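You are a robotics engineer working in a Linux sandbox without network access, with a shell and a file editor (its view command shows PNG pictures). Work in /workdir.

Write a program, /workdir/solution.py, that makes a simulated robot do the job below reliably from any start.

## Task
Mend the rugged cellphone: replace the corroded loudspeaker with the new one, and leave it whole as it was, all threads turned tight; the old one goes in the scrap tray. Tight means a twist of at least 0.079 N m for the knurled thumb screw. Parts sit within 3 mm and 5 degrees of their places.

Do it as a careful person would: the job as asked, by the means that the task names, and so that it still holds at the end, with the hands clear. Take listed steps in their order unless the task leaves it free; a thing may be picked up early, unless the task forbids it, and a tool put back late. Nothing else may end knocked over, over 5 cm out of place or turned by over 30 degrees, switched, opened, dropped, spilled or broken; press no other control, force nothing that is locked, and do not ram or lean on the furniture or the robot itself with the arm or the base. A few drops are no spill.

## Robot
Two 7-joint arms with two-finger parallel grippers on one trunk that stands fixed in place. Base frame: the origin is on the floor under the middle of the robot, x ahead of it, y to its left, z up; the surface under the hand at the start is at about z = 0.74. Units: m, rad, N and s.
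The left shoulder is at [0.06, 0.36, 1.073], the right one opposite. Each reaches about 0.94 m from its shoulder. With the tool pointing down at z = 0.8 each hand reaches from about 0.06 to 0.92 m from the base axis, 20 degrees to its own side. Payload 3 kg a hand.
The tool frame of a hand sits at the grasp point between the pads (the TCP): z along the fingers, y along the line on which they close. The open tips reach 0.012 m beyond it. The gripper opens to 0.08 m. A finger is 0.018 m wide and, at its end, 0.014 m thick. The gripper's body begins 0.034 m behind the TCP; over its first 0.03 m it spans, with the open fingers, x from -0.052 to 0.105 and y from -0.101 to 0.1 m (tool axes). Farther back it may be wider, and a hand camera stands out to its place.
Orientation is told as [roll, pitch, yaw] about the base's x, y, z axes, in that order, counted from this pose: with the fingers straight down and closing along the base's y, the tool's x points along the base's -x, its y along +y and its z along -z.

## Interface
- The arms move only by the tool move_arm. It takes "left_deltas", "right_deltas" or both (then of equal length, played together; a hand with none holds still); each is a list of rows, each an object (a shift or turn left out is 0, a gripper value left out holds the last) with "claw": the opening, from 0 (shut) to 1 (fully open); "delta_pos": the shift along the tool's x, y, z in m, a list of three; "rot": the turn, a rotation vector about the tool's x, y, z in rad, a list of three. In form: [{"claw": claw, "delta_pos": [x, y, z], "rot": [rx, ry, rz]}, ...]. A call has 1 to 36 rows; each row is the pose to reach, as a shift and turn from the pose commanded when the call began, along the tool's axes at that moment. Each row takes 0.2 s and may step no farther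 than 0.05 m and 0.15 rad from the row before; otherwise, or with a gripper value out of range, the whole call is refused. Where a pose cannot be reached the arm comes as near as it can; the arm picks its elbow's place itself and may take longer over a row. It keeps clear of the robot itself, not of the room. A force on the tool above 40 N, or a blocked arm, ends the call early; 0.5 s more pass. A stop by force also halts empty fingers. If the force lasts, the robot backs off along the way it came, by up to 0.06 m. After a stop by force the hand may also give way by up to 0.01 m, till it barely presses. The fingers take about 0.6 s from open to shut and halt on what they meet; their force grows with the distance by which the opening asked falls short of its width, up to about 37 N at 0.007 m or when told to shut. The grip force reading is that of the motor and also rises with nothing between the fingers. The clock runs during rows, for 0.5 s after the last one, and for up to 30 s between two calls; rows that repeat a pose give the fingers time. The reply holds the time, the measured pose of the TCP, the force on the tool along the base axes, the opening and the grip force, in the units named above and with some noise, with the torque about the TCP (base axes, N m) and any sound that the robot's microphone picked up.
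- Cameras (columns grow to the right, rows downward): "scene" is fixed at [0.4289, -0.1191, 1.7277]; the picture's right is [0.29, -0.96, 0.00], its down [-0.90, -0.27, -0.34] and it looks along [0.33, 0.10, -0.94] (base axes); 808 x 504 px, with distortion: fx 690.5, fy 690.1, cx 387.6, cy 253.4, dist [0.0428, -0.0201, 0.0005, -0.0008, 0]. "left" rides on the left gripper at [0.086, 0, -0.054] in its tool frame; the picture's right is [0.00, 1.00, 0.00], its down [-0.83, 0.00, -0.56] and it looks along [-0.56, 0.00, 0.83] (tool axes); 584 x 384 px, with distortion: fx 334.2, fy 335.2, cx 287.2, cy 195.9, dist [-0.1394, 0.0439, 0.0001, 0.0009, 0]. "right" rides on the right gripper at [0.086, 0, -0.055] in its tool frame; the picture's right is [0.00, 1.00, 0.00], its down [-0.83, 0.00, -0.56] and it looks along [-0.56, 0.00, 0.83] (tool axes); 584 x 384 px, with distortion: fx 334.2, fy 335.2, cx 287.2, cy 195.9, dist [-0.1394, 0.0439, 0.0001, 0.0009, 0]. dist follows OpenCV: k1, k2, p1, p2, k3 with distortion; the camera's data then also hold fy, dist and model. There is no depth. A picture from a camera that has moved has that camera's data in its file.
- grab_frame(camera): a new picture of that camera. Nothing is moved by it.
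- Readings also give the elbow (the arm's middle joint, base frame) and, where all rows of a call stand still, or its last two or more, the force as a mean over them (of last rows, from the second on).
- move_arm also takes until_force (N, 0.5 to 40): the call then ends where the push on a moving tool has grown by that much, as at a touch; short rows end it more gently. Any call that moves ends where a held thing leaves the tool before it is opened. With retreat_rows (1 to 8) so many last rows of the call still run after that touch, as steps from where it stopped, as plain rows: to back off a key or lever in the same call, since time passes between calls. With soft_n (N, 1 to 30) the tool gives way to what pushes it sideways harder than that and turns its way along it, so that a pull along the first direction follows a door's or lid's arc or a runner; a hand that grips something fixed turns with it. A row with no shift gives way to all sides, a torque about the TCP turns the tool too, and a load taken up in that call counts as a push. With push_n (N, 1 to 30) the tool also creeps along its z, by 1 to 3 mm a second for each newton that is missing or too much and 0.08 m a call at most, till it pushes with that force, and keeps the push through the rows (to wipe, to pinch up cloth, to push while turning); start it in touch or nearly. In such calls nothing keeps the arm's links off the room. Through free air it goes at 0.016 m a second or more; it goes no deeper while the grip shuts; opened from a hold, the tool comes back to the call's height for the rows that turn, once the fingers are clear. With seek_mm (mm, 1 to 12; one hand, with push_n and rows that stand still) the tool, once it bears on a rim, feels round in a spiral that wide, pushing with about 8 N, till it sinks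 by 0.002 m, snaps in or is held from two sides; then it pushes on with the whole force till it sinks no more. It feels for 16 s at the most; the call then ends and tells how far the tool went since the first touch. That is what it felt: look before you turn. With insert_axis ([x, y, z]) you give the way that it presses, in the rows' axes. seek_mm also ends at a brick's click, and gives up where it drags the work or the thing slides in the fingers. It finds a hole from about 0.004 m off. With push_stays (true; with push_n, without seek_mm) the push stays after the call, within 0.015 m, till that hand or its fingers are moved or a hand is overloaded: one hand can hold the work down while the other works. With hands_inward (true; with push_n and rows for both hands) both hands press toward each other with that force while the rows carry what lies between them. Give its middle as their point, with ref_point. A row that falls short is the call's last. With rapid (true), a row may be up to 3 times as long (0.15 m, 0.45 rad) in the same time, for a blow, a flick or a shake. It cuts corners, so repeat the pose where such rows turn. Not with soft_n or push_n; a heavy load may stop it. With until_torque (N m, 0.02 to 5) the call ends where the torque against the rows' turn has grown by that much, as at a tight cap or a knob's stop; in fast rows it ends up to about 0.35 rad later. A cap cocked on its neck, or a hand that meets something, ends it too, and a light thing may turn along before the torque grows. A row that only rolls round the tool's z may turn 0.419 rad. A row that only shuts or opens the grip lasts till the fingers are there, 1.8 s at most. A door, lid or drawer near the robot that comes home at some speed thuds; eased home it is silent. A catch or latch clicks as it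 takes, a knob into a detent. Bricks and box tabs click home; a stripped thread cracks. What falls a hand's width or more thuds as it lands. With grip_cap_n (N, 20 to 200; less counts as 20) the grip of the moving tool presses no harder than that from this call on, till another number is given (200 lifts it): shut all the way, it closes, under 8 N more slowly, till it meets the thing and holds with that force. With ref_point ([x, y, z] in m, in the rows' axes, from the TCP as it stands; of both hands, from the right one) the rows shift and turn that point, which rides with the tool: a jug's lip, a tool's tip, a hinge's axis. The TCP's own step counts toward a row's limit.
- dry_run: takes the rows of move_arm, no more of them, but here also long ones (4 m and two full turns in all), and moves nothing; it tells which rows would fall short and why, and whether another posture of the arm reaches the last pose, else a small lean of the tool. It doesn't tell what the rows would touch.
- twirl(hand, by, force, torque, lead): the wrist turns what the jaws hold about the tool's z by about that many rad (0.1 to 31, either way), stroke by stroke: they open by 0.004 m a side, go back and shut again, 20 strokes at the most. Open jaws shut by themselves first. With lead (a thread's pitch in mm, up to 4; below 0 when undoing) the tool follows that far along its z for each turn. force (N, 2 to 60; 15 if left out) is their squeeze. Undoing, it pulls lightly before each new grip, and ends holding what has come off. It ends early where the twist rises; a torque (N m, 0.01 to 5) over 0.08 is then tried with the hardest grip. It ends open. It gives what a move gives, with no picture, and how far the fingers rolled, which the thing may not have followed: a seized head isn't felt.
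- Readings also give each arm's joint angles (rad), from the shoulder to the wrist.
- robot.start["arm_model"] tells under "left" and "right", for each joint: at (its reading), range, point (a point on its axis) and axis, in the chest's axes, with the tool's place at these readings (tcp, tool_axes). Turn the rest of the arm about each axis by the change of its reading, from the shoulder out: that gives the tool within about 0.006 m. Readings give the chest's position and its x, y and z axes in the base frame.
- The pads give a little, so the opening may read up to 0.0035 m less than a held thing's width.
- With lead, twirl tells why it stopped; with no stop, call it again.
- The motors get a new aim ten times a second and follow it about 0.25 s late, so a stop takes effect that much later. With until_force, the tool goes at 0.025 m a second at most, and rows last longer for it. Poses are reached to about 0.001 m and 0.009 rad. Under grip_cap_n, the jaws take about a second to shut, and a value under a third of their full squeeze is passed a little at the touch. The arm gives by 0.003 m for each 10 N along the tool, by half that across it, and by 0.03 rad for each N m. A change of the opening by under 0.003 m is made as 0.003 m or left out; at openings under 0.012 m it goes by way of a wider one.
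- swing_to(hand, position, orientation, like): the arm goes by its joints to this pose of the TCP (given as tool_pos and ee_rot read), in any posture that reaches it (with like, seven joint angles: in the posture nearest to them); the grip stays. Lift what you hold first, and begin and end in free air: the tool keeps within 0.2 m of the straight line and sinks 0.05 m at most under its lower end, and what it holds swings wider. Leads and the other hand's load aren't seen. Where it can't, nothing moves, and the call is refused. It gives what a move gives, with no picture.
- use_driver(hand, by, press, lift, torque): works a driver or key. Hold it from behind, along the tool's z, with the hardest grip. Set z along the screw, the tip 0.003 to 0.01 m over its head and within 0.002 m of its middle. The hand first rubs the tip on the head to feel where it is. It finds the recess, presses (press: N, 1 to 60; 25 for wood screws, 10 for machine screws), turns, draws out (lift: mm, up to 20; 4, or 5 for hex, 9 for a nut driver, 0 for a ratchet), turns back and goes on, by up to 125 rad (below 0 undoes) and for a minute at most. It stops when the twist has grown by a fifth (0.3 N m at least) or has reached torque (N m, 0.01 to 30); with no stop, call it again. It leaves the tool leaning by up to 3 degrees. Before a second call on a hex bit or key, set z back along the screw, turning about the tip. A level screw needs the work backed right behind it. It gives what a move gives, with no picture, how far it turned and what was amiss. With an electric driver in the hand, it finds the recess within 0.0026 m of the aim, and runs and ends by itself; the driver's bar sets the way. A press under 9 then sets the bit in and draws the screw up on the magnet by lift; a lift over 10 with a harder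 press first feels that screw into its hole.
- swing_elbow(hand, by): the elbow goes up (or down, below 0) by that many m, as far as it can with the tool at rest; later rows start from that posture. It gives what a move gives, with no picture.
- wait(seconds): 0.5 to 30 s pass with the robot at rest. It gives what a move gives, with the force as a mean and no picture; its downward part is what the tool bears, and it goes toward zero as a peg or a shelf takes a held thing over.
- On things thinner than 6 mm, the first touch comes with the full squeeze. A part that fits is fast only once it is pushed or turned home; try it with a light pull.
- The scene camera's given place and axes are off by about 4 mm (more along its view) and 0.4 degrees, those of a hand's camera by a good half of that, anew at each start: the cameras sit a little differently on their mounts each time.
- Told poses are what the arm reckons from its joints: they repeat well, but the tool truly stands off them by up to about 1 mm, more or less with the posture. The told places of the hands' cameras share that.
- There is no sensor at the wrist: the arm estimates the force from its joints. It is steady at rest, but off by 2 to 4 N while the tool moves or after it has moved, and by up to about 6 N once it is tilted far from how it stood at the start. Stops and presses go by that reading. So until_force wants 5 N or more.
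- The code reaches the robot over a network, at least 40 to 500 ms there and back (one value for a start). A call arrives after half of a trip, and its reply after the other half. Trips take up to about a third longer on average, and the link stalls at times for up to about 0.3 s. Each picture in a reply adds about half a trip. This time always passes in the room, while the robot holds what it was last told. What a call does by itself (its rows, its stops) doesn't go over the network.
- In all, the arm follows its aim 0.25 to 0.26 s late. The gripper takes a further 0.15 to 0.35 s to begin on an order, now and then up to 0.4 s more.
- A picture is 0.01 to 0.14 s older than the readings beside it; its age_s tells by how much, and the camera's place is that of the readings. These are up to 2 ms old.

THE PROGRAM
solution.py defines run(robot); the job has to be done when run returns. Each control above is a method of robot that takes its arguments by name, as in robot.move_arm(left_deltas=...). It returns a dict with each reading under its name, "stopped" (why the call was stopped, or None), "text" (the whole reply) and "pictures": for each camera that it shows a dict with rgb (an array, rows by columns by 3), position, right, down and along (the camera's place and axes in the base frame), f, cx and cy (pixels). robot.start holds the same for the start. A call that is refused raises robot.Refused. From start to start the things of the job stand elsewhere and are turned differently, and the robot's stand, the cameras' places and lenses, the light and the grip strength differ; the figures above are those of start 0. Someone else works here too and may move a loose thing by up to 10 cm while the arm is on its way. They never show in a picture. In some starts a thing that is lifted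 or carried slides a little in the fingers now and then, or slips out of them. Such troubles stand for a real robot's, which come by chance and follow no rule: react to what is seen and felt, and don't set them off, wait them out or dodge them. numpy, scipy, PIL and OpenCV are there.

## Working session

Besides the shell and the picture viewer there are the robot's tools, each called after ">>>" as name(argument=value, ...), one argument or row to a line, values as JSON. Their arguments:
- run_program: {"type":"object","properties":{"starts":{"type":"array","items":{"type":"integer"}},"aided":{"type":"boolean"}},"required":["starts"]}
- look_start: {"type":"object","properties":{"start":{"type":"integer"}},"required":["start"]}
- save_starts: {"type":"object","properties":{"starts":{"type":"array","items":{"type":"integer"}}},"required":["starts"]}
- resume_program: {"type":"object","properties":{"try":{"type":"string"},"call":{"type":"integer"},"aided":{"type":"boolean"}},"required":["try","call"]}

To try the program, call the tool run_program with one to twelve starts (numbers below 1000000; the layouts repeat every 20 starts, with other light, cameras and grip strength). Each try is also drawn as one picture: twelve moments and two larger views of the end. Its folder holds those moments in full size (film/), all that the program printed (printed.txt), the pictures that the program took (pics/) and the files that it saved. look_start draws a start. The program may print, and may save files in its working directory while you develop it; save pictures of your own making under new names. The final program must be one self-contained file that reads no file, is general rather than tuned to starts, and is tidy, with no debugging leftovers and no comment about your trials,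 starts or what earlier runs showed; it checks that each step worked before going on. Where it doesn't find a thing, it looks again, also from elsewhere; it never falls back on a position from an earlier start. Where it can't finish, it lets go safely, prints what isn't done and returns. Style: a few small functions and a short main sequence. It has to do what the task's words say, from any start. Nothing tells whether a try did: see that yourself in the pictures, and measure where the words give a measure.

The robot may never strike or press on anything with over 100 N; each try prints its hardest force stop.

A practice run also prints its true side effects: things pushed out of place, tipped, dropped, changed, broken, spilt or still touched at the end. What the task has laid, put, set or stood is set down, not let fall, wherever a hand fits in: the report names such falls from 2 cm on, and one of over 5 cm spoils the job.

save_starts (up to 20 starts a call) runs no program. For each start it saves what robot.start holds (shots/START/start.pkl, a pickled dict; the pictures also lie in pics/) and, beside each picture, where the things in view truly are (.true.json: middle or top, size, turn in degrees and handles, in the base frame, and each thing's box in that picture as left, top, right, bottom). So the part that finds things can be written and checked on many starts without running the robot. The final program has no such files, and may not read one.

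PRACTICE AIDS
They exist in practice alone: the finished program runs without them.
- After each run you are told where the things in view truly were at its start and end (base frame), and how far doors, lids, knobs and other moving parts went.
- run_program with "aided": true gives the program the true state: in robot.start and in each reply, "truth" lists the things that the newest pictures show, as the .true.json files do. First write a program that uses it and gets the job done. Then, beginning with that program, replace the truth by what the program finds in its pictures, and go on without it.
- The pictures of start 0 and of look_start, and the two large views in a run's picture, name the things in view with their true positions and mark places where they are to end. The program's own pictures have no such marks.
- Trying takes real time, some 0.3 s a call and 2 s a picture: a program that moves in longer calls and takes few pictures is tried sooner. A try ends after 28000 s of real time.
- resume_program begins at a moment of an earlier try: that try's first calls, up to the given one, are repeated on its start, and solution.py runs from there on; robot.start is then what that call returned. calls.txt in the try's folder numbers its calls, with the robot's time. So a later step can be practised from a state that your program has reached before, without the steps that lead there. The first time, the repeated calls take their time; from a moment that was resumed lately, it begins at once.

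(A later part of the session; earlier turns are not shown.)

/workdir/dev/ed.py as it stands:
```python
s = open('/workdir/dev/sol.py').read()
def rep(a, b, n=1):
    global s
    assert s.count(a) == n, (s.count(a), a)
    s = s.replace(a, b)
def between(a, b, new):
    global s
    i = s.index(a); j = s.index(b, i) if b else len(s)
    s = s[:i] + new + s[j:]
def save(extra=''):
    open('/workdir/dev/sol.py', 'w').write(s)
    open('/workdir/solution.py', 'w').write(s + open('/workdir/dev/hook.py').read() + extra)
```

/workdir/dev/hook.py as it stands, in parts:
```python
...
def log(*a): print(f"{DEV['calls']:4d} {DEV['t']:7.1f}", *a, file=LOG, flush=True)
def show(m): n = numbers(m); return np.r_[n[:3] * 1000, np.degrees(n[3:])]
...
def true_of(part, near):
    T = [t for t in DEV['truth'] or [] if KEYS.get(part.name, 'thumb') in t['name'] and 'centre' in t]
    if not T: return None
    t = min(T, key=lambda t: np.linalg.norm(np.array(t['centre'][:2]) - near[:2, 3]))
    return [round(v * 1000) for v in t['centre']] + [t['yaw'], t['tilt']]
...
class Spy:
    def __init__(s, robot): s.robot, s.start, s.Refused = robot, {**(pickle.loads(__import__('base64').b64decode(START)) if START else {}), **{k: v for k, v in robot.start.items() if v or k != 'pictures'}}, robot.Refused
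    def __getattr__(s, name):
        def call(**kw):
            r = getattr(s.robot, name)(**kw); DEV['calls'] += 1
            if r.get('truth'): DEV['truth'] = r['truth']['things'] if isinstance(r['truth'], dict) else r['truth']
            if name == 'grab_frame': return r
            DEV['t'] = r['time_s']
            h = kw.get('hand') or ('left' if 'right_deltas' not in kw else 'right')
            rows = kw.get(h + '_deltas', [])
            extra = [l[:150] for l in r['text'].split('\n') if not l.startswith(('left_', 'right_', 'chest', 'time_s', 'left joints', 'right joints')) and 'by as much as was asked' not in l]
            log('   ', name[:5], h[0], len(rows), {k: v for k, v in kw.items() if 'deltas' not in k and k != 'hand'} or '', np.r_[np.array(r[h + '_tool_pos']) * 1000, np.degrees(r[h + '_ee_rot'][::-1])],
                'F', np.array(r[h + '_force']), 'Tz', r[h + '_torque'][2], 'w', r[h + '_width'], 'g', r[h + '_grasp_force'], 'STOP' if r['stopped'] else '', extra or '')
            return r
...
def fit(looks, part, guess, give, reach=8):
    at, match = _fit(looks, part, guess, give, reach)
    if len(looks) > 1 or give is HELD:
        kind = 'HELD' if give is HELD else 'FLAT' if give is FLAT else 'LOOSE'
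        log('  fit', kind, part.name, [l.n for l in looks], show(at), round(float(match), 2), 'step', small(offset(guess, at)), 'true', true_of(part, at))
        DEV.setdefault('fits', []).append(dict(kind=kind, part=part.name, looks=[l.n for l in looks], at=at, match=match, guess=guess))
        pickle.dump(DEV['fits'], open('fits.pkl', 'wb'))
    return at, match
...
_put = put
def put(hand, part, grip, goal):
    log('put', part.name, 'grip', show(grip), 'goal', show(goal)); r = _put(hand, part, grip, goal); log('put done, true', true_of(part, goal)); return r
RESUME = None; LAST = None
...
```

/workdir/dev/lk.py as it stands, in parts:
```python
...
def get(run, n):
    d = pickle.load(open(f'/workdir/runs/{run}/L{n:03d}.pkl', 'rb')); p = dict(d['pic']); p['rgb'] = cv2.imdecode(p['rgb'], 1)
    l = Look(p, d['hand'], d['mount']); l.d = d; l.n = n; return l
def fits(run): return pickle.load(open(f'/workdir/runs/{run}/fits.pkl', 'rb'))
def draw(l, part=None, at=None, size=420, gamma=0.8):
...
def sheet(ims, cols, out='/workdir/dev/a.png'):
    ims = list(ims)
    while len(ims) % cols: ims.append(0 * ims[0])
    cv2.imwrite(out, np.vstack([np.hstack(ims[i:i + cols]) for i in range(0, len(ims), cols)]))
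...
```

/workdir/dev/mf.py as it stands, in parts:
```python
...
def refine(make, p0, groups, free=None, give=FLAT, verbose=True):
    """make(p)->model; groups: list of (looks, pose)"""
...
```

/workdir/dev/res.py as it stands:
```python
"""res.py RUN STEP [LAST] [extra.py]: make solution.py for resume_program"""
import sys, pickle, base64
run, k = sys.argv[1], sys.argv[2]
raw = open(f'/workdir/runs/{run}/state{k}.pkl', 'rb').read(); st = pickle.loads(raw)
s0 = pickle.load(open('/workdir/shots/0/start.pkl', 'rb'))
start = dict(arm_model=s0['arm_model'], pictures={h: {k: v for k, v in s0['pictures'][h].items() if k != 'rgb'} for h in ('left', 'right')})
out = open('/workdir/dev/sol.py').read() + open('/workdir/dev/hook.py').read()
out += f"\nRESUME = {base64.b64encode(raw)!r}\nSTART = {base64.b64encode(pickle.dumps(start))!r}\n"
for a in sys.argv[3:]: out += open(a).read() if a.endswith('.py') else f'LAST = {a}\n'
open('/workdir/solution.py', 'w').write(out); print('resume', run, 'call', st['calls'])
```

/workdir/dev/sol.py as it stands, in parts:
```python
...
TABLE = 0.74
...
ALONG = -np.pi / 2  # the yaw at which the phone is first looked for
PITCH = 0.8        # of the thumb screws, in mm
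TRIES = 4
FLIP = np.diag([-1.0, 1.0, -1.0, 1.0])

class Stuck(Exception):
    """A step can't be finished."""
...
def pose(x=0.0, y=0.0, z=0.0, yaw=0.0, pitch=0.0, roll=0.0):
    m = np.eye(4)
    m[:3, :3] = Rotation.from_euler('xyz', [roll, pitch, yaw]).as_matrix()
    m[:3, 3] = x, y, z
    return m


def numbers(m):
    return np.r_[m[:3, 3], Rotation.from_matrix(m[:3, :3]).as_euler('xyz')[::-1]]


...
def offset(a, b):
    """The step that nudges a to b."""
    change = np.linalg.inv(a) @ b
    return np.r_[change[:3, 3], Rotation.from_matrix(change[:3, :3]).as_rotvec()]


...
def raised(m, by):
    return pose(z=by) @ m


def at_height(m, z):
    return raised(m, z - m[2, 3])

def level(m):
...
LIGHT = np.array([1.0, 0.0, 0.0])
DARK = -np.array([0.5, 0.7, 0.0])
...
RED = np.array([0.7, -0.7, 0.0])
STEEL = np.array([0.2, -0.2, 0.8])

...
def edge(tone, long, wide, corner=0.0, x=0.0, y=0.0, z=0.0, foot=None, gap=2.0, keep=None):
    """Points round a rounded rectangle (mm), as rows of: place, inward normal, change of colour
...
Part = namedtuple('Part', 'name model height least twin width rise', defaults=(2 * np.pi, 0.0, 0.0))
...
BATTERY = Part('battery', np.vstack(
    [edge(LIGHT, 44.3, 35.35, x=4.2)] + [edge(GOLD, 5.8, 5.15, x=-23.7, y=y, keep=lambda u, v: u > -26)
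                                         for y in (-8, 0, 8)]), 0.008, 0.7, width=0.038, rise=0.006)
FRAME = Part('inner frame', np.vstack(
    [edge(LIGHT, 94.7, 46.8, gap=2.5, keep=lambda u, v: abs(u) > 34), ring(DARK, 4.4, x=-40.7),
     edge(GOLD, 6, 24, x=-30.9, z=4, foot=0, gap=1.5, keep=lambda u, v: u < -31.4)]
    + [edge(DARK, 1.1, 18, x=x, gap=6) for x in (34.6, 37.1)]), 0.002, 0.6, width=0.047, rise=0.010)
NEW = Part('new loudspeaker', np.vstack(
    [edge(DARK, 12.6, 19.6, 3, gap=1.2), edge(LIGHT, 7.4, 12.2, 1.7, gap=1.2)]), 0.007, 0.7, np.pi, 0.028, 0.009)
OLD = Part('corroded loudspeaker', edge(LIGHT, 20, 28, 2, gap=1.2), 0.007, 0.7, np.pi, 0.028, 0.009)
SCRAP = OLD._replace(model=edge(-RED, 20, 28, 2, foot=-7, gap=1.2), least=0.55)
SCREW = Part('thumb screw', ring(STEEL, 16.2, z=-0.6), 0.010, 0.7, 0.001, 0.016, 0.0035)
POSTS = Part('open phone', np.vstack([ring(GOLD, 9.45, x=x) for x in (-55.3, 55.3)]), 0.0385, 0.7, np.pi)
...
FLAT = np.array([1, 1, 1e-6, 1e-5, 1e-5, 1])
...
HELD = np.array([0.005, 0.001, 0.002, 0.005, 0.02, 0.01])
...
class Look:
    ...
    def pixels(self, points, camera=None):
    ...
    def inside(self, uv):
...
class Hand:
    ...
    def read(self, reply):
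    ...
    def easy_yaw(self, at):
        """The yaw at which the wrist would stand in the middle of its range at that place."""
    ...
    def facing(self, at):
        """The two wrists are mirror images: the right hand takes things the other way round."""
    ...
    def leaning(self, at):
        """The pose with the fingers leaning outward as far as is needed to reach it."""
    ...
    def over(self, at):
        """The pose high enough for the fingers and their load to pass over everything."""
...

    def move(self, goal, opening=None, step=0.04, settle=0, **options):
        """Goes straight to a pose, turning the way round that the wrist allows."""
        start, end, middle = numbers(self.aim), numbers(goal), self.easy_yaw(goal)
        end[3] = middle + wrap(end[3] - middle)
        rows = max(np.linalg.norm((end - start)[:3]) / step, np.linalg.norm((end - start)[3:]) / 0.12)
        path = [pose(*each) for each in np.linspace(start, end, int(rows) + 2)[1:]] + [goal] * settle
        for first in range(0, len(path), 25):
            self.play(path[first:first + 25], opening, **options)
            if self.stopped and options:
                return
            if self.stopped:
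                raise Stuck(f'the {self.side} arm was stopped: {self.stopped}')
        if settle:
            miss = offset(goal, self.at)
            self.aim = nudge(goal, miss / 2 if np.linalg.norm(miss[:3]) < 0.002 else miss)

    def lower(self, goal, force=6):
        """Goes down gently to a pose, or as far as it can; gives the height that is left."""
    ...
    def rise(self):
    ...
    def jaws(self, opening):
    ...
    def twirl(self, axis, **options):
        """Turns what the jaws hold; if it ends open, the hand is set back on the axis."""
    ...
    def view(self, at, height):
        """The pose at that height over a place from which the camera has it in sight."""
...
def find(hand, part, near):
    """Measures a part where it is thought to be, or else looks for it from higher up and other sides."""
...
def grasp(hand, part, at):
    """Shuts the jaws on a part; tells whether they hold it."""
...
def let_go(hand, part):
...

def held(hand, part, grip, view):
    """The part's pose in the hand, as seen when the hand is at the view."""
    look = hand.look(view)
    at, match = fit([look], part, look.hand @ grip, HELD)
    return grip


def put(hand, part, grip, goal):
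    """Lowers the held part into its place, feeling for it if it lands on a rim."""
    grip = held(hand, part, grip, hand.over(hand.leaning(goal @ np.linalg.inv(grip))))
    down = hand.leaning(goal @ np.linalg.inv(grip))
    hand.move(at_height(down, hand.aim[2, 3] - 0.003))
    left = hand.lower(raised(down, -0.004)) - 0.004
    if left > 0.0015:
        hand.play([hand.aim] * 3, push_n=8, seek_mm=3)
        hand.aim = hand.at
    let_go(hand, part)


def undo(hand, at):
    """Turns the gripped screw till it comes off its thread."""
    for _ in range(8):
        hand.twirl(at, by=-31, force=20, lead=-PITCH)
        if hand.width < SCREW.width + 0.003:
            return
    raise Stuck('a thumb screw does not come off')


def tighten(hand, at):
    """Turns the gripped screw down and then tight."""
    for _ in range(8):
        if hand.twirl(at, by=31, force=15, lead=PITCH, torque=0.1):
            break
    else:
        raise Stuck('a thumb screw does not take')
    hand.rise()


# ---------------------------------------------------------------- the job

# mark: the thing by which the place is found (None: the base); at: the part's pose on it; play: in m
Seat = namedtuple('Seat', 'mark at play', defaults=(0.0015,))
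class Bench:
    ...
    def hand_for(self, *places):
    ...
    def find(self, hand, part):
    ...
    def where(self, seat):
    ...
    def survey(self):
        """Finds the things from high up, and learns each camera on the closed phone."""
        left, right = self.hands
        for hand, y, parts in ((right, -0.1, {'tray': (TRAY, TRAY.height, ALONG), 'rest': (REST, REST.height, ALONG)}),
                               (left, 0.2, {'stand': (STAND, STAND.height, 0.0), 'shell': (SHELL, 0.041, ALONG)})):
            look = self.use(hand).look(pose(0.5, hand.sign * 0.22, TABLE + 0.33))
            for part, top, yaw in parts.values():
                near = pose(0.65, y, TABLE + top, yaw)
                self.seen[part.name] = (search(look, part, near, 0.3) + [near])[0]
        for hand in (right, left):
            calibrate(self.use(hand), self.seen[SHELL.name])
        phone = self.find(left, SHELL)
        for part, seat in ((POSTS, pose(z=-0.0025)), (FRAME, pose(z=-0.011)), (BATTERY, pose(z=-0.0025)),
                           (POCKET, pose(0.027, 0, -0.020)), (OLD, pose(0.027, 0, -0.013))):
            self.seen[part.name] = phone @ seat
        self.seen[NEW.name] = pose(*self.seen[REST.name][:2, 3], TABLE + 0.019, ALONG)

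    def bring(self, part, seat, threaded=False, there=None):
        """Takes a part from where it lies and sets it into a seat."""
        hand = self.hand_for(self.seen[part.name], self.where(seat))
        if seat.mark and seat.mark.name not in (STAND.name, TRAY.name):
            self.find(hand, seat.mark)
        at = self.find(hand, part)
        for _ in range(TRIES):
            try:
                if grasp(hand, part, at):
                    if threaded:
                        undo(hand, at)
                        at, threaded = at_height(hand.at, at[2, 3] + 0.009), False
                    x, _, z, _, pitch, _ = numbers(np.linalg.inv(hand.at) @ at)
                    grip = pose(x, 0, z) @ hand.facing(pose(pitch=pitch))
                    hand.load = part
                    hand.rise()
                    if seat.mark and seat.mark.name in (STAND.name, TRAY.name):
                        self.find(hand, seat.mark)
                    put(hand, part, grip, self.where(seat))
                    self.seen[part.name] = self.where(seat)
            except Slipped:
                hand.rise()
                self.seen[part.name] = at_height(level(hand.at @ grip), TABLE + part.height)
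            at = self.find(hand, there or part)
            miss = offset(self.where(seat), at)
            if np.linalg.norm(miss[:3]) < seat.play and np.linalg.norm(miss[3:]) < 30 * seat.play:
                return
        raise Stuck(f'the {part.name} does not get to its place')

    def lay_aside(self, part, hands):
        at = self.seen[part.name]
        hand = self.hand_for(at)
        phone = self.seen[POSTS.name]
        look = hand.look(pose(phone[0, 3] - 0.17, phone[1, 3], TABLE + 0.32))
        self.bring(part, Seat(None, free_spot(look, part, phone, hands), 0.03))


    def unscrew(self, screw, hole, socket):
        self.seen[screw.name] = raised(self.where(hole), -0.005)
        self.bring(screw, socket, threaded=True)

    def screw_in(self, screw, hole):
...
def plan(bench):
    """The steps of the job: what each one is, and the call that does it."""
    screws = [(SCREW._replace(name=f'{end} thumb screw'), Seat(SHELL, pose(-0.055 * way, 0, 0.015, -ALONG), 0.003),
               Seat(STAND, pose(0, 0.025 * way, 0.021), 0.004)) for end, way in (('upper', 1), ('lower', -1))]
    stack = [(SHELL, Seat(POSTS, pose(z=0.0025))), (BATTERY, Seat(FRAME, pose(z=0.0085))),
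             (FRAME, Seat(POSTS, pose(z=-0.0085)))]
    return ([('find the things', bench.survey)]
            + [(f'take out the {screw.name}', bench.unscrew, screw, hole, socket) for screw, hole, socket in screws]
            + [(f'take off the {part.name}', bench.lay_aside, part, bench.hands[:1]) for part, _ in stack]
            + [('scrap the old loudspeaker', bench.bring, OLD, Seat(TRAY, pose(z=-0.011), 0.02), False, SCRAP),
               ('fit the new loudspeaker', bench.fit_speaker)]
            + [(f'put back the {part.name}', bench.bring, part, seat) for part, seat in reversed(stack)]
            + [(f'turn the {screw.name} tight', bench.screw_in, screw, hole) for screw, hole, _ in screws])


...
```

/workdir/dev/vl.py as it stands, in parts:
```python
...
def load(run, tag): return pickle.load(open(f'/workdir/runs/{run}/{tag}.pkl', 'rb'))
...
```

```bash
cd /workdir/dev; cat > t11.py <<'E'
from mf import *
def grp(name, zs, runs=('018_start4','018_start11')):
    out=[]
    for run in runs:
        for f in fits(run):
            if f['kind']=='FLAT' and f['part']==name:
                z=min(zs,key=lambda z:abs(z-f['at'][2,3]))
                if abs(z-f['at'][2,3])<0.003: out.append(([get(run,n) for n in f['looks']], at_height(level(f['at']),z)))
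    return out
print('NEW'); g=grp('new loudspeaker',[0.759,0.768])
p,ats,part=refine(lambda p: np.vstack([edge(DARK,p[0],p[1],3,gap=1.2,z=p[4]),edge(LIGHT,p[2],p[3],1.7,gap=1.2,z=p[5])]),[12.6,19.6,7.4,12.2,-0.9,-0.9],g)
ims=[draw(l,part,at,400) for (ls,_),at in zip(g,ats) for l in ls]
print('OLD'); g=grp('corroded loudspeaker',[0.768])
p,ats,part=refine(lambda p: edge(LIGHT,p[0],p[1],2,gap=1.2,z=p[2]),[20,28,-0.9],g)
ims+=[draw(l,part,at,400) for (ls,_),at in zip(g,ats) for l in ls]
sheet(ims,4)
E
python t11.py
```

```text
NEWTraceback (most recent call last):
  File "/workdir/dev/t11.py", line 11, in <module>
    p,ats,part=refine(lambda p: np.vstack([edge(DARK,p[0],p[1],3,gap=1.2,z=p[4]),edge(LIGHT,p[2],p[3],1.7,gap=1.2,z=p[5])]),[12.6,19.6,7.4,12.2,-0.9,-0.9],g)
               ~~~~~~^^^^^^^^^^^^^^^^^^^^^^^^^^^^^^^^^^^^^^^^^^^^^^^^^^^^^^^^^^^^^^^^^^^^^^^^^^^^^^^^^^^^^^^^^^^^^^^^^^^^^^^^^^^^^^^^^^^^^^^^^^^^^^^^^^^^^^^^
  File "/workdir/dev/mf.py", line 33, in refine
    part = Part('x', make(p), 0)
TypeError: Part.__new__() missing 1 required positional argument: 'least'
```

View /workdir/dev/a.png

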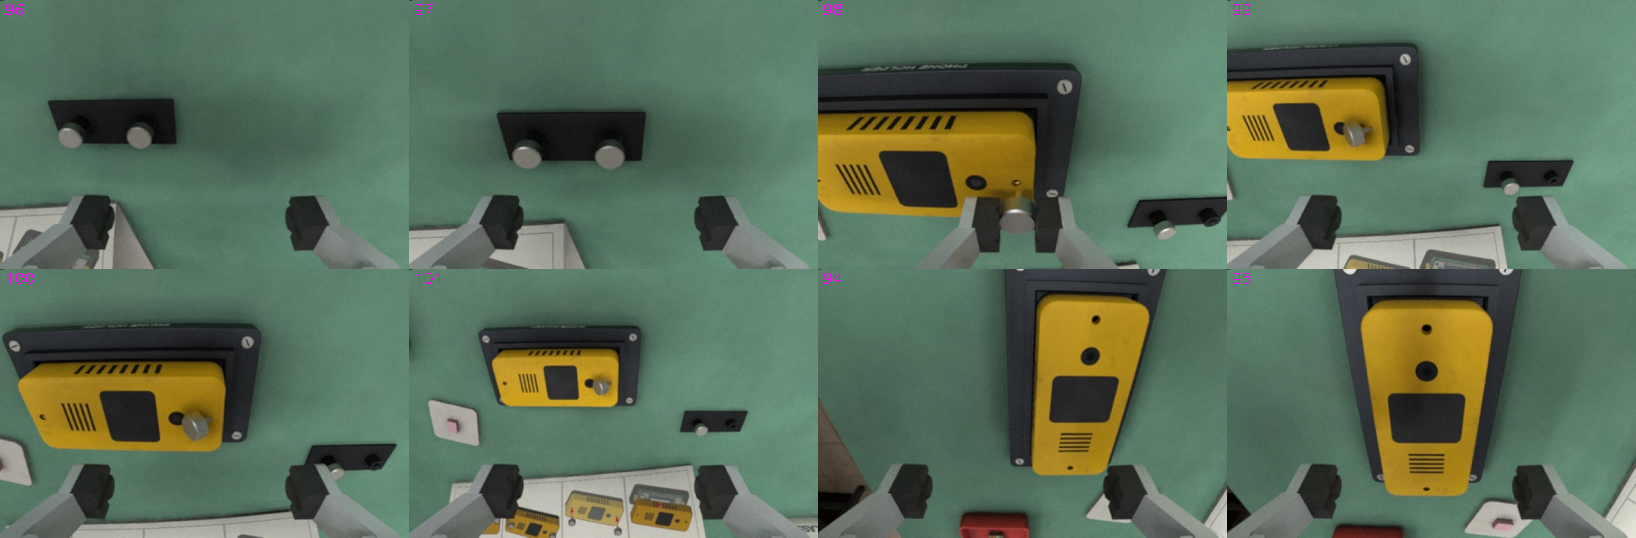

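```bash
cd /workdir/dev; sed -i "s/Part('x', make(p), 0)/Part('x', make(p), 0, 0)/" mf.py; python t11.py
```

```text
NEW
params [12.86 19.76  7.43 12.09 -0.97 -0.97] +- [0.03 0.03 0.04 0.05 0.06 0.06]
    [60, 61] [ 693.85  -59.29  759.00 -105.29    0.00    0.00] moved [0.68 0.14 0.00 0.09] [1.00 1.00] loose [ 0.02 -0.04 -0.10]
    [63, 64] [607.84  82.87 768.00 -89.97   0.00   0.00] moved [0.76 0.11 0.00 0.01] [1.00 1.00] loose [-0.03  0.02  0.01]
OLD
params [20.06 28.05 -1.08] +- [0.03 0.03 0.07]
    [51, 52] [607.22  83.13 768.00 -89.87   0.00   0.00] moved [0.79 0.12 0.00 0.04] [0.97 0.99] loose [ 0.09 -0.06 -0.34]
    [51, 52] [758.10  33.56 768.00 -89.99   0.00   0.00] moved [-0.89  0.12  0.00  0.10] [0.90 0.96] loose [-0.18 -0.32 -0.32]
```

```bash
cd /workdir/dev; cat > t12.py <<'E'
from lk import *
ims=[]
for run,ns,part in (('018_start4',[51,52],OLD),('018_start4',[56,57],OLD),('018_start4',[60,61,63,64],NEW),('018_start11',[51,52],OLD)):
    for n in ns:
        f=[f for f in fits(run) if n in f['looks']][-1]
        l=get(run,n); ims.append(draw(l,part._replace(model=OLD.model[::200]*[1,1,1,1,1,1,1,1,1,1]),f['at']@pose(-0.01,0.012),330))
import glob
n=len(glob.glob('/workdir/runs/018_start11/L*.pkl')); print(n)
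for k in range(53,n+1):
    l=get('018_start11',k); at=pose(0.719,-0.107,0.747)
    uv=l.pixels(at[None,:3,3])
    if l.inside(uv)[0] and len(ims)<15: ims.append(draw(l,OLD._replace(model=OLD.model[:1]*0),at,330))
sheet(ims,5)
E
python t12.py
```

```text
57
```

View /workdir/dev/a.png

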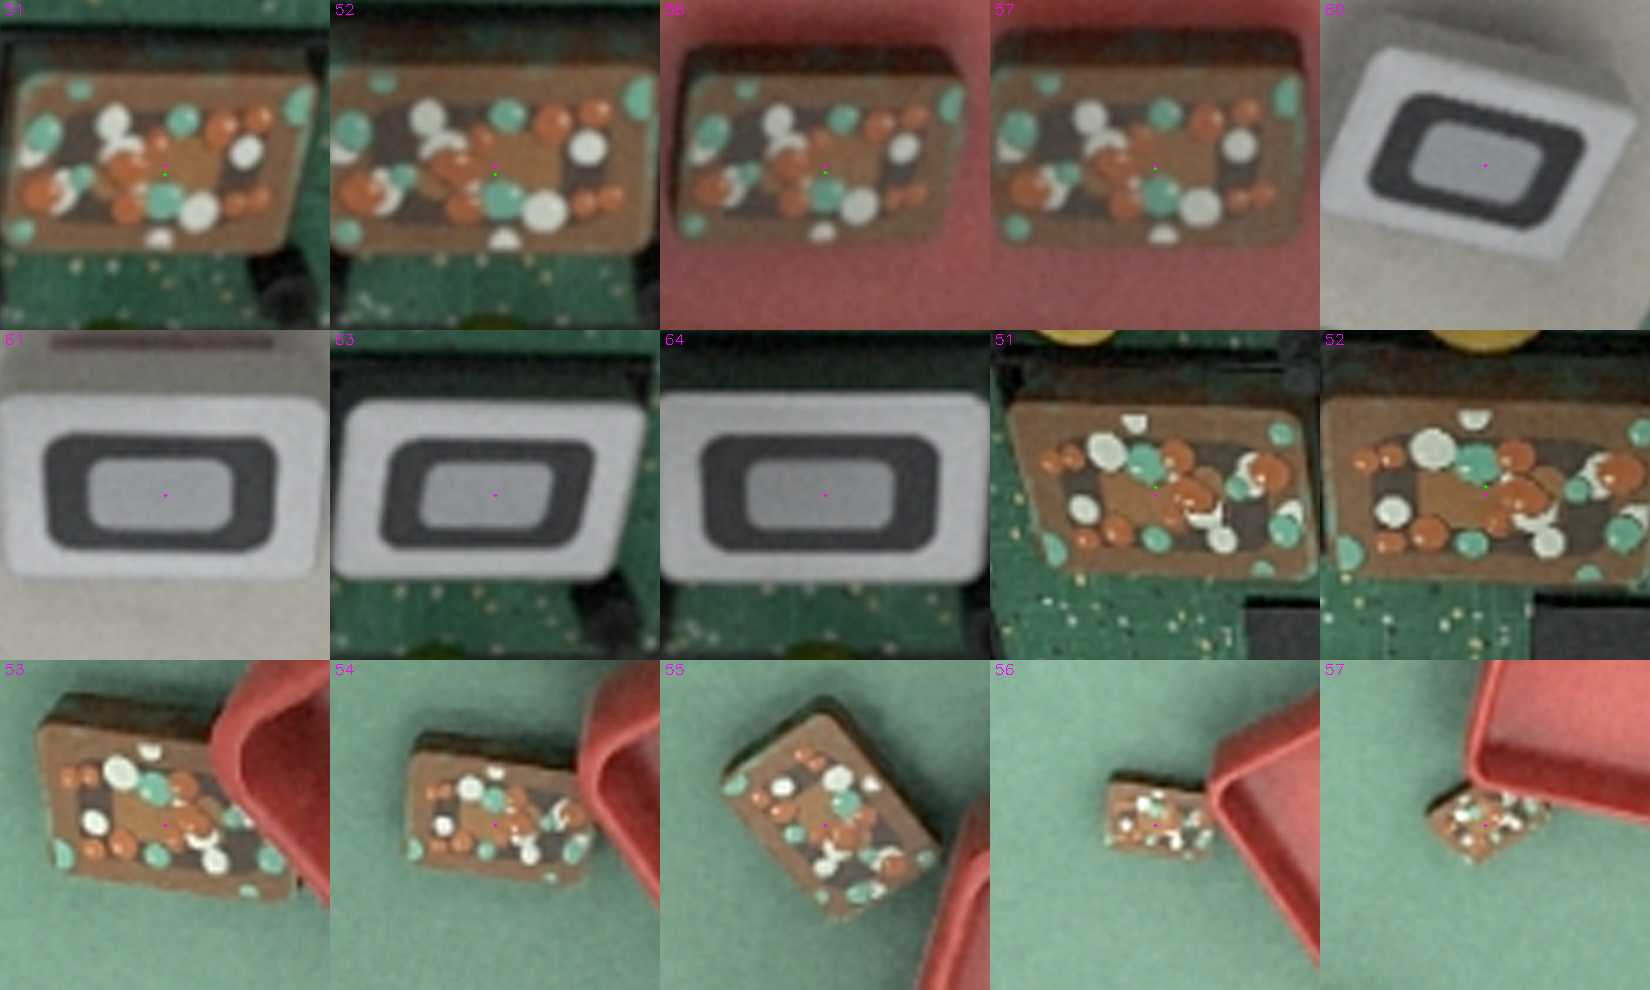

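```bash
cd /workdir; ls shots | tr '\n' ' '; ls shots/0 shots/0/pics; python - <<'E'
import cv2,numpy as np,pickle
ims=[]
for k in range(20):
    s=pickle.load(open(f'shots/{k}/start.pkl','rb')); i=s['pictures']['scene']['rgb'][:,:,::-1]
    i=cv2.resize(i,(404,252),interpolation=cv2.INTER_AREA).copy(); cv2.putText(i,str(k),(4,16),0,0.6,(255,0,255),2); ims.append(i)
cv2.imwrite('dev/a.png',np.vstack([np.hstack(ims[i:i+4]) for i in range(0,20,4)]))
E
```

```text
0 1 10 11 12 13 14 15 16 17 18 19 2 3 4 5 6 7 8 9 shots/0:
pics
start.pkl

shots/0/pics:
000_left.json
000_left.png
000_left.true.json
000_right.json
000_right.png
000_right.true.json
000_scene.json
000_scene.png
000_scene.true.json
```

View /workdir/dev/a.png

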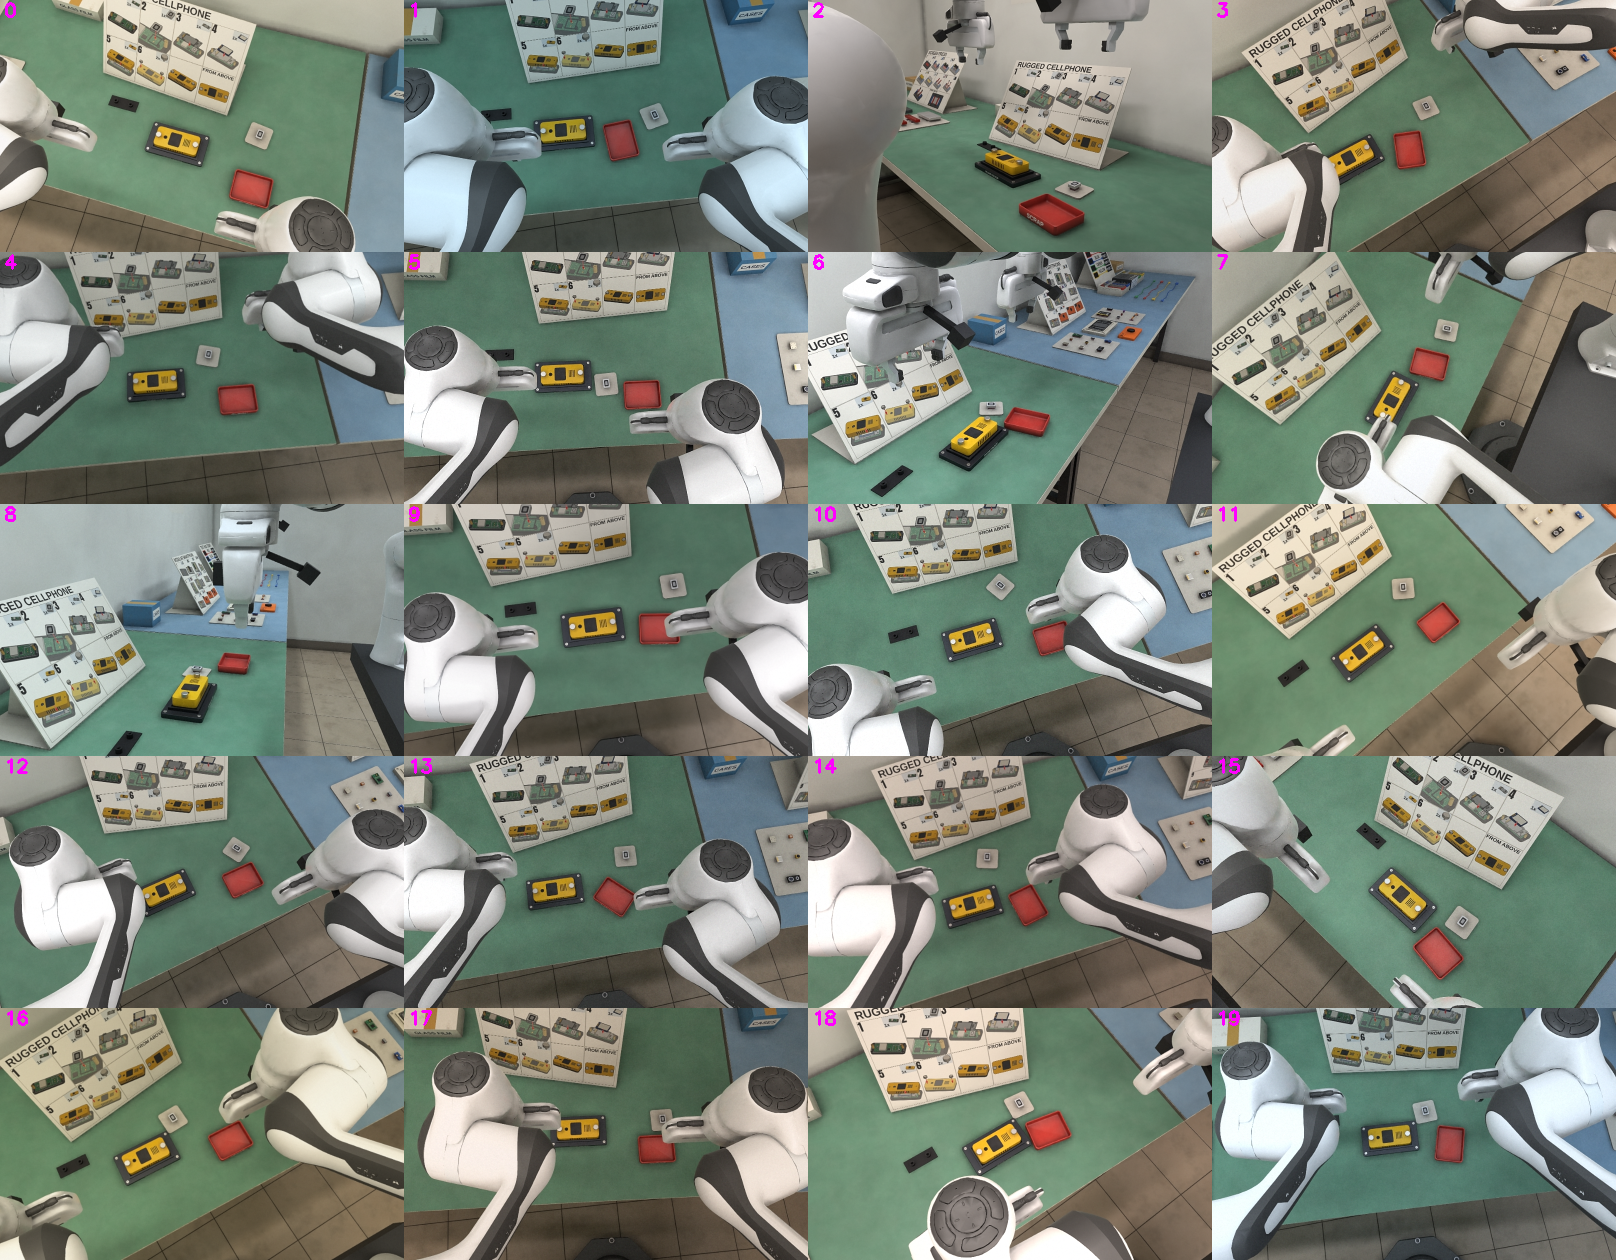

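```bash
cd /workdir/dev; cat > /tmp/e.py <<'E'
import sys; sys.path.insert(0,'/workdir/dev')
from ed import *
rep("STEEL = np.array([0.2, -0.2, 0.8])", "RUST = np.array([0.9, -0.5, 0.0])\nSTEEL = np.array([0.2, -0.2, 0.8])")
rep("""    [edge(DARK, 12.6, 19.6, 3, gap=1.2), edge(LIGHT, 7.4, 12.2, 1.7, gap=1.2)]), 0.007, 0.7, np.pi, 0.028, 0.009)
OLD = Part('corroded loudspeaker', edge(LIGHT, 20, 28, 2, gap=1.2), 0.007, 0.7, np.pi, 0.028, 0.009)
SCRAP = OLD._replace(model=edge(-RED, 20, 28, 2, foot=-7, gap=1.2), least=0.55)""",
"""    [edge(DARK, 12.9, 19.8, 3, z=-1, gap=1.2), edge(LIGHT, 7.4, 12.1, 1.7, z=-1, gap=1.2)]),
    0.007, 0.7, np.pi, 0.028, 0.009)
OLD = NEW._replace(name='corroded loudspeaker', model=edge(RUST, 20, 28, 2, z=-1, gap=1.2), least=0.6)
SCRAP = OLD._replace(model=edge(-RED, 20, 28, 2, z=-1, foot=-7, gap=1.2), least=0.55)""")
rep("PITCH = 0.8        # of the thumb screws, in mm\n", "PITCH = 0.8        # of the thumb screws, in mm\nTIGHT = 0.079      # N m\n")
rep("""    def move(self, goal, opening=None, step=0.04, settle=0, **options):
        \"\"\"Goes straight to a pose, turning the way round that the wrist allows.\"\"\"
""", """    def move(self, goal, opening=None, step=None, settle=0, **options):
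        \"\"\"Goes straight to a pose, turning the way round that the wrist allows.\"\"\"
        step = step or (0.02 if self.load else 0.04)
""")
between("def held(hand", "# ---------------------------------------------------------------- the job", '''def held(hand, part, grip, view):
    """The part's pose in the hand, as seen when the hand is at the view."""
    look = hand.look(view)
    at, match = fit([look], part, look.hand @ grip, HELD, 12)
    return np.linalg.inv(look.hand) @ at if match > part.least and part.twin > 1 else grip


def gauge(hand, grip, hole):
    """The grip on a screw, put right by touching the shell beside the hole with its tip."""
    touch = hole @ pose(0.008, 0, SINK) @ np.linalg.inv(grip)
    hand.move(hand.over(touch))
    higher = hand.lower(raised(touch, -0.006)) - 0.006
    hand.rise()
    return raised(grip, -higher)


def put(hand, part, grip, goal, play):
    """Lowers the held part into its place, feeling for it if it lands on a rim; tells whether it got there."""
    grip = held(hand, part, grip, hand.over(hand.leaning(goal @ np.linalg.inv(grip))))
    if play < 0.0031 and part.twin < 1:
        grip = gauge(hand, grip, goal)
        play = 0.0013
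    down = hand.leaning(goal @ np.linalg.inv(grip))
    hand.move(at_height(down, hand.aim[2, 3] - 0.003))
    if hand.lower(raised(down, -0.004)) - 0.004 > min(play, 0.003):
        hand.play([hand.aim] * 3, push_n=8, seek_mm=3)
        hand.aim = hand.at
    return abs(hand.at[2, 3] - down[2, 3]) < min(play, 0.0035)


def undo(hand, at):
    """Turns the gripped screw till it comes off its thread."""
    for _ in range(8):
        hand.twirl(at, by=-31, force=20, lead=-PITCH)
        if hand.width < SCREW.width + 0.003:
            return
    raise Stuck('a thumb screw does not come off')


def twist(hand, by):
    """Turns the screw on with the hardest grip; gives the twist that it bore."""
    hand.jaws(0.0)
    hand.play([hand.aim @ pose(yaw=-by * share) for share in (1 / 3, 2 / 3, 1)])
    bearing = hand.twist
    hand.read(hand.robot.wait(seconds=1))
    later = hand.twist
    hand.jaws(SCREW.width + 0.008)
    free = hand.twist
    hand.read(hand.robot.wait(seconds=1))
    log('TWIST', by, round(bearing - free, 2), round(later - hand.twist, 2), true_of(SCREW, hand.at))
    return bearing - hand.twist


def tighten(hand, at):
    """Turns the gripped screw down and then tight."""
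    for _ in range(8):
        if hand.twirl(at, by=31, force=15, lead=PITCH, torque=0.1):
            break
    else:
        raise Stuck('a thumb screw does not take')
    hand.move(pose(*at[:2, 3], 0.7945, hand.easy_yaw(at) + 1), settle=1)
    log('STOPPED', true_of(SCREW, hand.at))
    for by in [0.06] * 6 + [0.12] * 4 + [0.24] * 3:
        twist(hand, by)
    hand.rise()


''')
rep("TRIES = 4\n", "SINK = 0.003       # of a thumb screw into the shell, till it rests on its thread\nTRIES = 4\n")
between("    def bring(self", "    def lay_aside", '''    def pick(self, hand, part, threaded):
        """Takes a part and lifts it; gives its pose in the hand."""
        for _ in range(TRIES):
            at = self.find(hand, part)
            if grasp(hand, part, at):
                break
        else:
            raise Stuck(f'the {part.name} cannot be gripped')
        if threaded:
            undo(hand, at)
            at = at_height(hand.at, at[2, 3] + 0.009)
        x, _, z, _, pitch, _ = numbers(np.linalg.inv(hand.at) @ at)
        hand.load = part
        hand.rise()
        return pose(x, 0, z) @ hand.facing(pose(pitch=pitch))

    def set_down(self, hand, part, grip, seat):
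        for attempt in range(TRIES):
            if seat.mark and (attempt or part.width < 0.03):
                self.find(hand, seat.mark)
            if put(hand, part, grip, self.where(seat), seat.play):
                self.seen[part.name] = self.where(seat)
                return let_go(hand, part)
            hand.rise()
        raise Stuck(f'the {part.name} does not go into its place')

    def bring(self, part, seat, threaded=False, there=None):
        """Takes a part from where it lies and sets it into a seat."""
        for attempt in range(TRIES):
            hand = self.hand_for(self.seen[part.name], self.where(seat))
            if seat.mark and part.width > 0.03:
                self.find(hand, seat.mark)
            try:
                self.set_down(hand, part, self.pick(hand, part, threaded and not attempt), seat)
            except Slipped:
                self.seen[part.name] = at_height(hand.facing(level(hand.at)), TABLE + part.height)
                hand.rise()
                continue
            miss = offset(self.where(seat), self.find(hand, there or part))
            if np.linalg.norm(miss[:3]) < seat.play and np.linalg.norm(miss[3:]) < 30 * seat.play:
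                return
        raise Stuck(f'the {part.name} does not get to its place')

''')
rep("(FRAME, pose(z=-0.011)), (BATTERY, pose(z=-0.0025)),", "(FRAME, pose(z=-0.0106)), (BATTERY, pose(-0.001, 0, -0.0025)),")
rep("Seat(FRAME, pose(z=0.0085))", "Seat(FRAME, pose(-0.001, 0, 0.008), 0.002)")
rep("Seat(POSTS, pose(z=-0.0085))", "Seat(POSTS, pose(z=-0.0081))")
rep("pose(0, 0.025 * way, 0.021)", "pose(0, 0.0245 * way, 0.020)")
rep("\n\n\n    def unscrew", "\n\n    def unscrew")
save()
h=open('/workdir/dev/hook.py').read()
h=h.replace("""def put(hand, part, grip, goal):
    log('put', part.name, 'grip', show(grip), 'goal', show(goal)); r = _put(hand, part, grip, goal); log('put done, true', true_of(part, goal)); return r""",
"""def put(hand, part, grip, goal, *a):
    log('put', part.name, 'grip', show(grip), 'goal', show(goal)); r = _put(hand, part, grip, goal, *a); log('put done', r, 'true', true_of(part, goal)); return r""")
h=h.replace("and 'by as much as was asked' not in l]", "and 'by as much as was asked' not in l and not (l.startswith('stops so far') and not r['stopped'])]")
open('/workdir/dev/hook.py','w').write(h)
E
python /tmp/e.py; python res.py 018_start4 11 11
```

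```text
resume 018_start4 call 305
```

>>> resume_program(
  try="018_start4",
  call=305,
  aided=true,
)

```text
start 4: the program ran to its end; ended at 868 s after 0 calls; force stops 1, the hardest at 40 N; side effects: none; picture: runs/019_start4/film.png
truly, at the start (base frame, m): new loudspeaker middle [0.694, -0.059, 0.755], turned -105.0 degrees; yellow rear shell middle [0.608, 0.11, 0.771], turned -90.0 degrees; knurled thumb screw middle [0.608, 0.165, 0.782], turned -90.0 degrees; knurled thumb screw middle [0.608, 0.055, 0.782], turned -90.0 degrees; scrap tray top [0.538, -0.13, 0.744], turned -90.0 degrees; rugged cellphone middle [0.608, 0.11, 0.766], turned -90.0 degrees; scrap tray middle [0.538, -0.13, 0.751], turned -90.0 degrees; screw stand middle [0.688, 0.31, 0.746], turned -90.0 degrees; spare part rest middle [0.694, -0.059, 0.746], turned -105.0 degrees; leaflet middle [0.897, 0.101, 0.873], turned -82.0 degrees
truly, at the end (base frame, m): yellow rear shell middle [0.608, 0.109, 0.771], turned -90.0 degrees; knurled thumb screw middle [0.688, 0.286, 0.753], turned -101.0 degrees; corroded loudspeaker middle [0.538, -0.131, 0.747], turned -180.0 degrees; scrap tray top [0.538, -0.13, 0.744], turned -90.0 degrees; rugged cellphone middle [0.608, 0.11, 0.766], turned -90.0 degrees; spare part rest middle [0.694, -0.059, 0.746], turned -105.0 degrees; screw stand middle [0.688, 0.31, 0.746], turned -90.0 degrees; scrap tray middle [0.538, -0.13, 0.751], turned -90.0 degrees; leaflet middle [0.897, 0.101, 0.873], turned -82.0 degrees; module board middle [0.603, -0.675, 0.746], turned -90.0 degrees
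Traceback (most recent call last):
  File "solution.py", line 776, in run
    try: _run(Spy(robot))
         ~~~~^^^^^^^^^^^^
  File "solution.py", line 686, in run
    bench = Bench(robot)
  File "solution.py", line 568, in __init__
    self.hands = Hand(robot, 'left'), Hand(robot, 'right')
                                      ~~~~^^^^^^^^^^^^^^^^
  File "solution.py", line 320, in __init__
    picture, camera = robot.start['pictures'][side], np.eye(4)
                      ~~~~~~~~~~~~~~~~~~~~~~~^^^^^^
KeyError: 'right'

calls 0 looks 0 t 0
```

```bash
cd /workdir/dev; sed -i "s/for k, v in robot.start.items() if v or k != 'pictures'}/for k, v in robot.start.items() if not (START and k == 'pictures')}/" hook.py; python res.py 018_start4 11 11
```

```text
resume 018_start4 call 305
```

>>> resume_program(
  try="018_start4",
  call=305,
  aided=true,
)

```text
start 4: the program ran to its end; ended at 1180 s after 103 calls; force stops 0; side effects: none; picture: runs/020_start4/film.png
truly, at the start (base frame, m): new loudspeaker middle [0.694, -0.059, 0.755], turned -105.0 degrees; yellow rear shell middle [0.608, 0.11, 0.771], turned -90.0 degrees; knurled thumb screw middle [0.608, 0.165, 0.782], turned -90.0 degrees; knurled thumb screw middle [0.608, 0.055, 0.782], turned -90.0 degrees; scrap tray top [0.538, -0.13, 0.744], turned -90.0 degrees; rugged cellphone middle [0.608, 0.11, 0.766], turned -90.0 degrees; scrap tray middle [0.538, -0.13, 0.751], turned -90.0 degrees; screw stand middle [0.688, 0.31, 0.746], turned -90.0 degrees; spare part rest middle [0.694, -0.059, 0.746], turned -105.0 degrees; leaflet middle [0.897, 0.101, 0.873], turned -82.0 degrees
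truly, at the end (base frame, m): yellow rear shell middle [0.608, 0.11, 0.771], turned -90.0 degrees; knurled thumb screw middle [0.608, 0.165, 0.782], turned -140.0 degrees; knurled thumb screw middle [0.688, 0.286, 0.753], turned -100.0 degrees; corroded loudspeaker middle [0.538, -0.131, 0.747], turned -180.0 degrees; scrap tray top [0.538, -0.13, 0.744], turned -90.0 degrees; screw stand middle [0.688, 0.31, 0.746], turned -90.0 degrees; scrap tray middle [0.538, -0.13, 0.751], turned -90.0 degrees; module board middle [0.603, -0.675, 0.746], turned -90.0 degrees; rugged cellphone middle [0.608, 0.11, 0.766], turned -90.0 degrees
calls 408 looks 7 t 1180.4
```

```bash
cd /workdir; cat > dev/lg.sh <<'E'
#!/bin/bash
# lg.sh RUN [from] [to]: the log without plain moves
awk -v a=${2:-0} -v b=${3:-99999} '$1>=a && $1<=b' /workdir/runs/$1/log.txt | grep -v "move_ [lr] [0-9]*  \[" | grep -v "fit FLAT" | sed "s/'until_force'/uf/; s/  */ /g" | cut -c1-${W:-200}
E
chmod +x dev/lg.sh; ls runs | tail -2; dev/lg.sh $(ls runs | tail -1) | grep -v " wait "
```

```text
019_start4
020_start4
 305 0.0 === step 11 turn the upper thumb screw tight
 309 873.4 fit LOOSE upper thumb screw [1, 2] [687.7 333.5 761.8 0.1 -0.7 1.3] 1.0 step [-0.7 0.3 1.1 1.3 -0.7 -0.0] true [688, 334, 753, -98.0, 4]
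 311 880.6 move_ l 22 {uf: 8} [688.6 333.8 764.4 0.2 -0.1 0.0] F [ 0.9 0.3 -0.7] Tz 0.07 w 0.03 g 0.1 
 313 884.4 move_ l 8 {uf: 20} [688.2 333.1 808.7 -0.3 -0.1 0.0] F [ 2.4 -1.6 0.1] Tz -0.13 w 0.0149 g 36.7 
 317 890.4 fit LOOSE rear shell [3, 4] [607.6 109.7 781.1 -89.9 -0.2 -0.1] 0.84 step [-0.1 -0.0 0.1 -0.1 -0.2 -0.2] true [608, 109, 771, -90.0, 0]
 317 890.4 put upper thumb screw grip [-0.2 0.0 -3.7 0.0 0.1 0.0] goal [607.5 164.6 796.0 0.1 0.0 -0.0]
 319 894.7 fit HELD upper thumb screw [5] [608.1 164.5 804.6 -0.2 0.2 0.1] 0.44 step [ 0.6 0.2 -0.1 0.0 0.1 0.0] true [608, 165, 797, -98.0, 4]
 321 898.1 move_ l 6 {uf: 6} [616.4 165.2 801.1 0.3 0.1 0.1] F [ 2.6 -2.3 -0.2] Tz -0.02 w 0.0147 g 36.9 STOP ['stops so far: 1, the hardest at 40 N']
 322 899.2 move_ l 2 {uf: 20} [616.3 164.8 808.4 0.2 0.0 0.1] F [ 0.0 -0.3 -0.6] Tz -0.09 w 0.0147 g 36.7 
 324 902.1 move_ l 6 {uf: 6} [608.1 165.0 797.2 0.3 0.1 -0.1] F [ 1.1 -0.1 1.4] Tz 0.08 w 0.0147 g 36.9 STOP ['stops so far: 1, the hardest at 40 N']
 324 902.1 put done True true [608, 165, 787, -97.0, 0]
 326 904.4 move_ l 2 {uf: 20} [607.9 164.6 807.2 0.3 0.1 -0.1] F [ 1.1 0.5 -0.2] Tz -0.12 w 0.0298 g 0.0 
 330 908.3 fit LOOSE upper thumb screw [6, 7] [608.1 164.6 794.1 0.1 -0.1 0.0] 0.94 step [ 1.5 -0.6 -1.9 0.0 -0.1 -0.0] true [608, 165, 787, -97.0, 0]
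 332 912.0 move_ l 5 {uf: 8} [607.7 164.6 797.9 0.2 0.1 0.0] F [ 1.4 -0.5 -0.8] Tz -0.17 w 0.03 g 0.0 
 334 980.6 twirl l 0 {'by': 31, 'force': 15, 'lead': 0.8, 'torque': 0.1} [607.3 164.9 797.6 119.2 -0.2 -0.4] F [0.8 0.1 0.7] Tz -0.04 w 0.0252 g 0.0 ['fingers rolled: 19.897', 'strokes: 7']
 336 1043.9 twirl l 0 {'by': 31, 'force': 15, 'lead': 0.8, 'torque': 0.1} [608.0 164.7 796.4 118.9 -0.5 -0.2] F [2.7 0.0 0.5] Tz 0.08 w 0.0252 g 0.1 ['fingers rolled: 15.708', 'strokes: 6']
 338 1070.2 twirl l 0 {'by': 31, 'force': 15, 'lead': 0.8, 'torque': 0.1} [ 607.5 164.7 796.9 -138.6 0.1 0.1] F [ 1.5 0.8 -0.9] Tz -0.22 w 0.0252 g 0.0 STOP ['stops so far: 1, the hardest at 40 N', 'f
 340 1075.5 STOPPED [608, 165, 782, -104.0, 0]
 345 1083.0 TWIST 0.06 0.04 0.03 [608, 165, 782, -108.0, 0]
 350 1091.1 TWIST 0.06 0.11 0.07 [608, 165, 782, -111.0, 0]
 355 1098.9 TWIST 0.06 0.19 0.11 [608, 165, 782, -114.0, 0]
 360 1107.0 TWIST 0.06 0.08 0.03 [608, 165, 782, -117.0, 0]
 365 1114.4 TWIST 0.06 0.12 0.05 [608, 165, 782, -121.0, 0]
 370 1121.8 TWIST 0.06 0.11 0.06 [608, 165, 782, -124.0, 0]
 375 1129.7 TWIST 0.12 0.08 0.07 [608, 165, 782, -129.0, 0]
 380 1137.2 TWIST 0.12 0.15 0.04 [608, 165, 782, -133.0, 0]
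 385 1144.4 TWIST 0.12 0.07 0.04 [608, 165, 782, -135.0, 0]
 390 1151.9 TWIST 0.12 0.08 0.06 [608, 165, 782, -135.0, 0]
 395 1159.3 TWIST 0.24 0.09 0.03 [608, 165, 782, -137.0, 0]
 400 1166.8 TWIST 0.24 0.08 0.04 [608, 165, 782, -138.0, 0]
 405 1174.0 TWIST 0.24 0.09 0.03 [608, 165, 782, -140.0, 0]
 406 1175.3 move_ l 3 {uf: 20} [ 607.9 164.6 807.7 -116.8 0.1 0.1] F [ 0.9 -0.3 -0.2] Tz -0.12 w 0.0246 g 0.0 
 408 1180.4 end; cpu 0.6244810989999999
```

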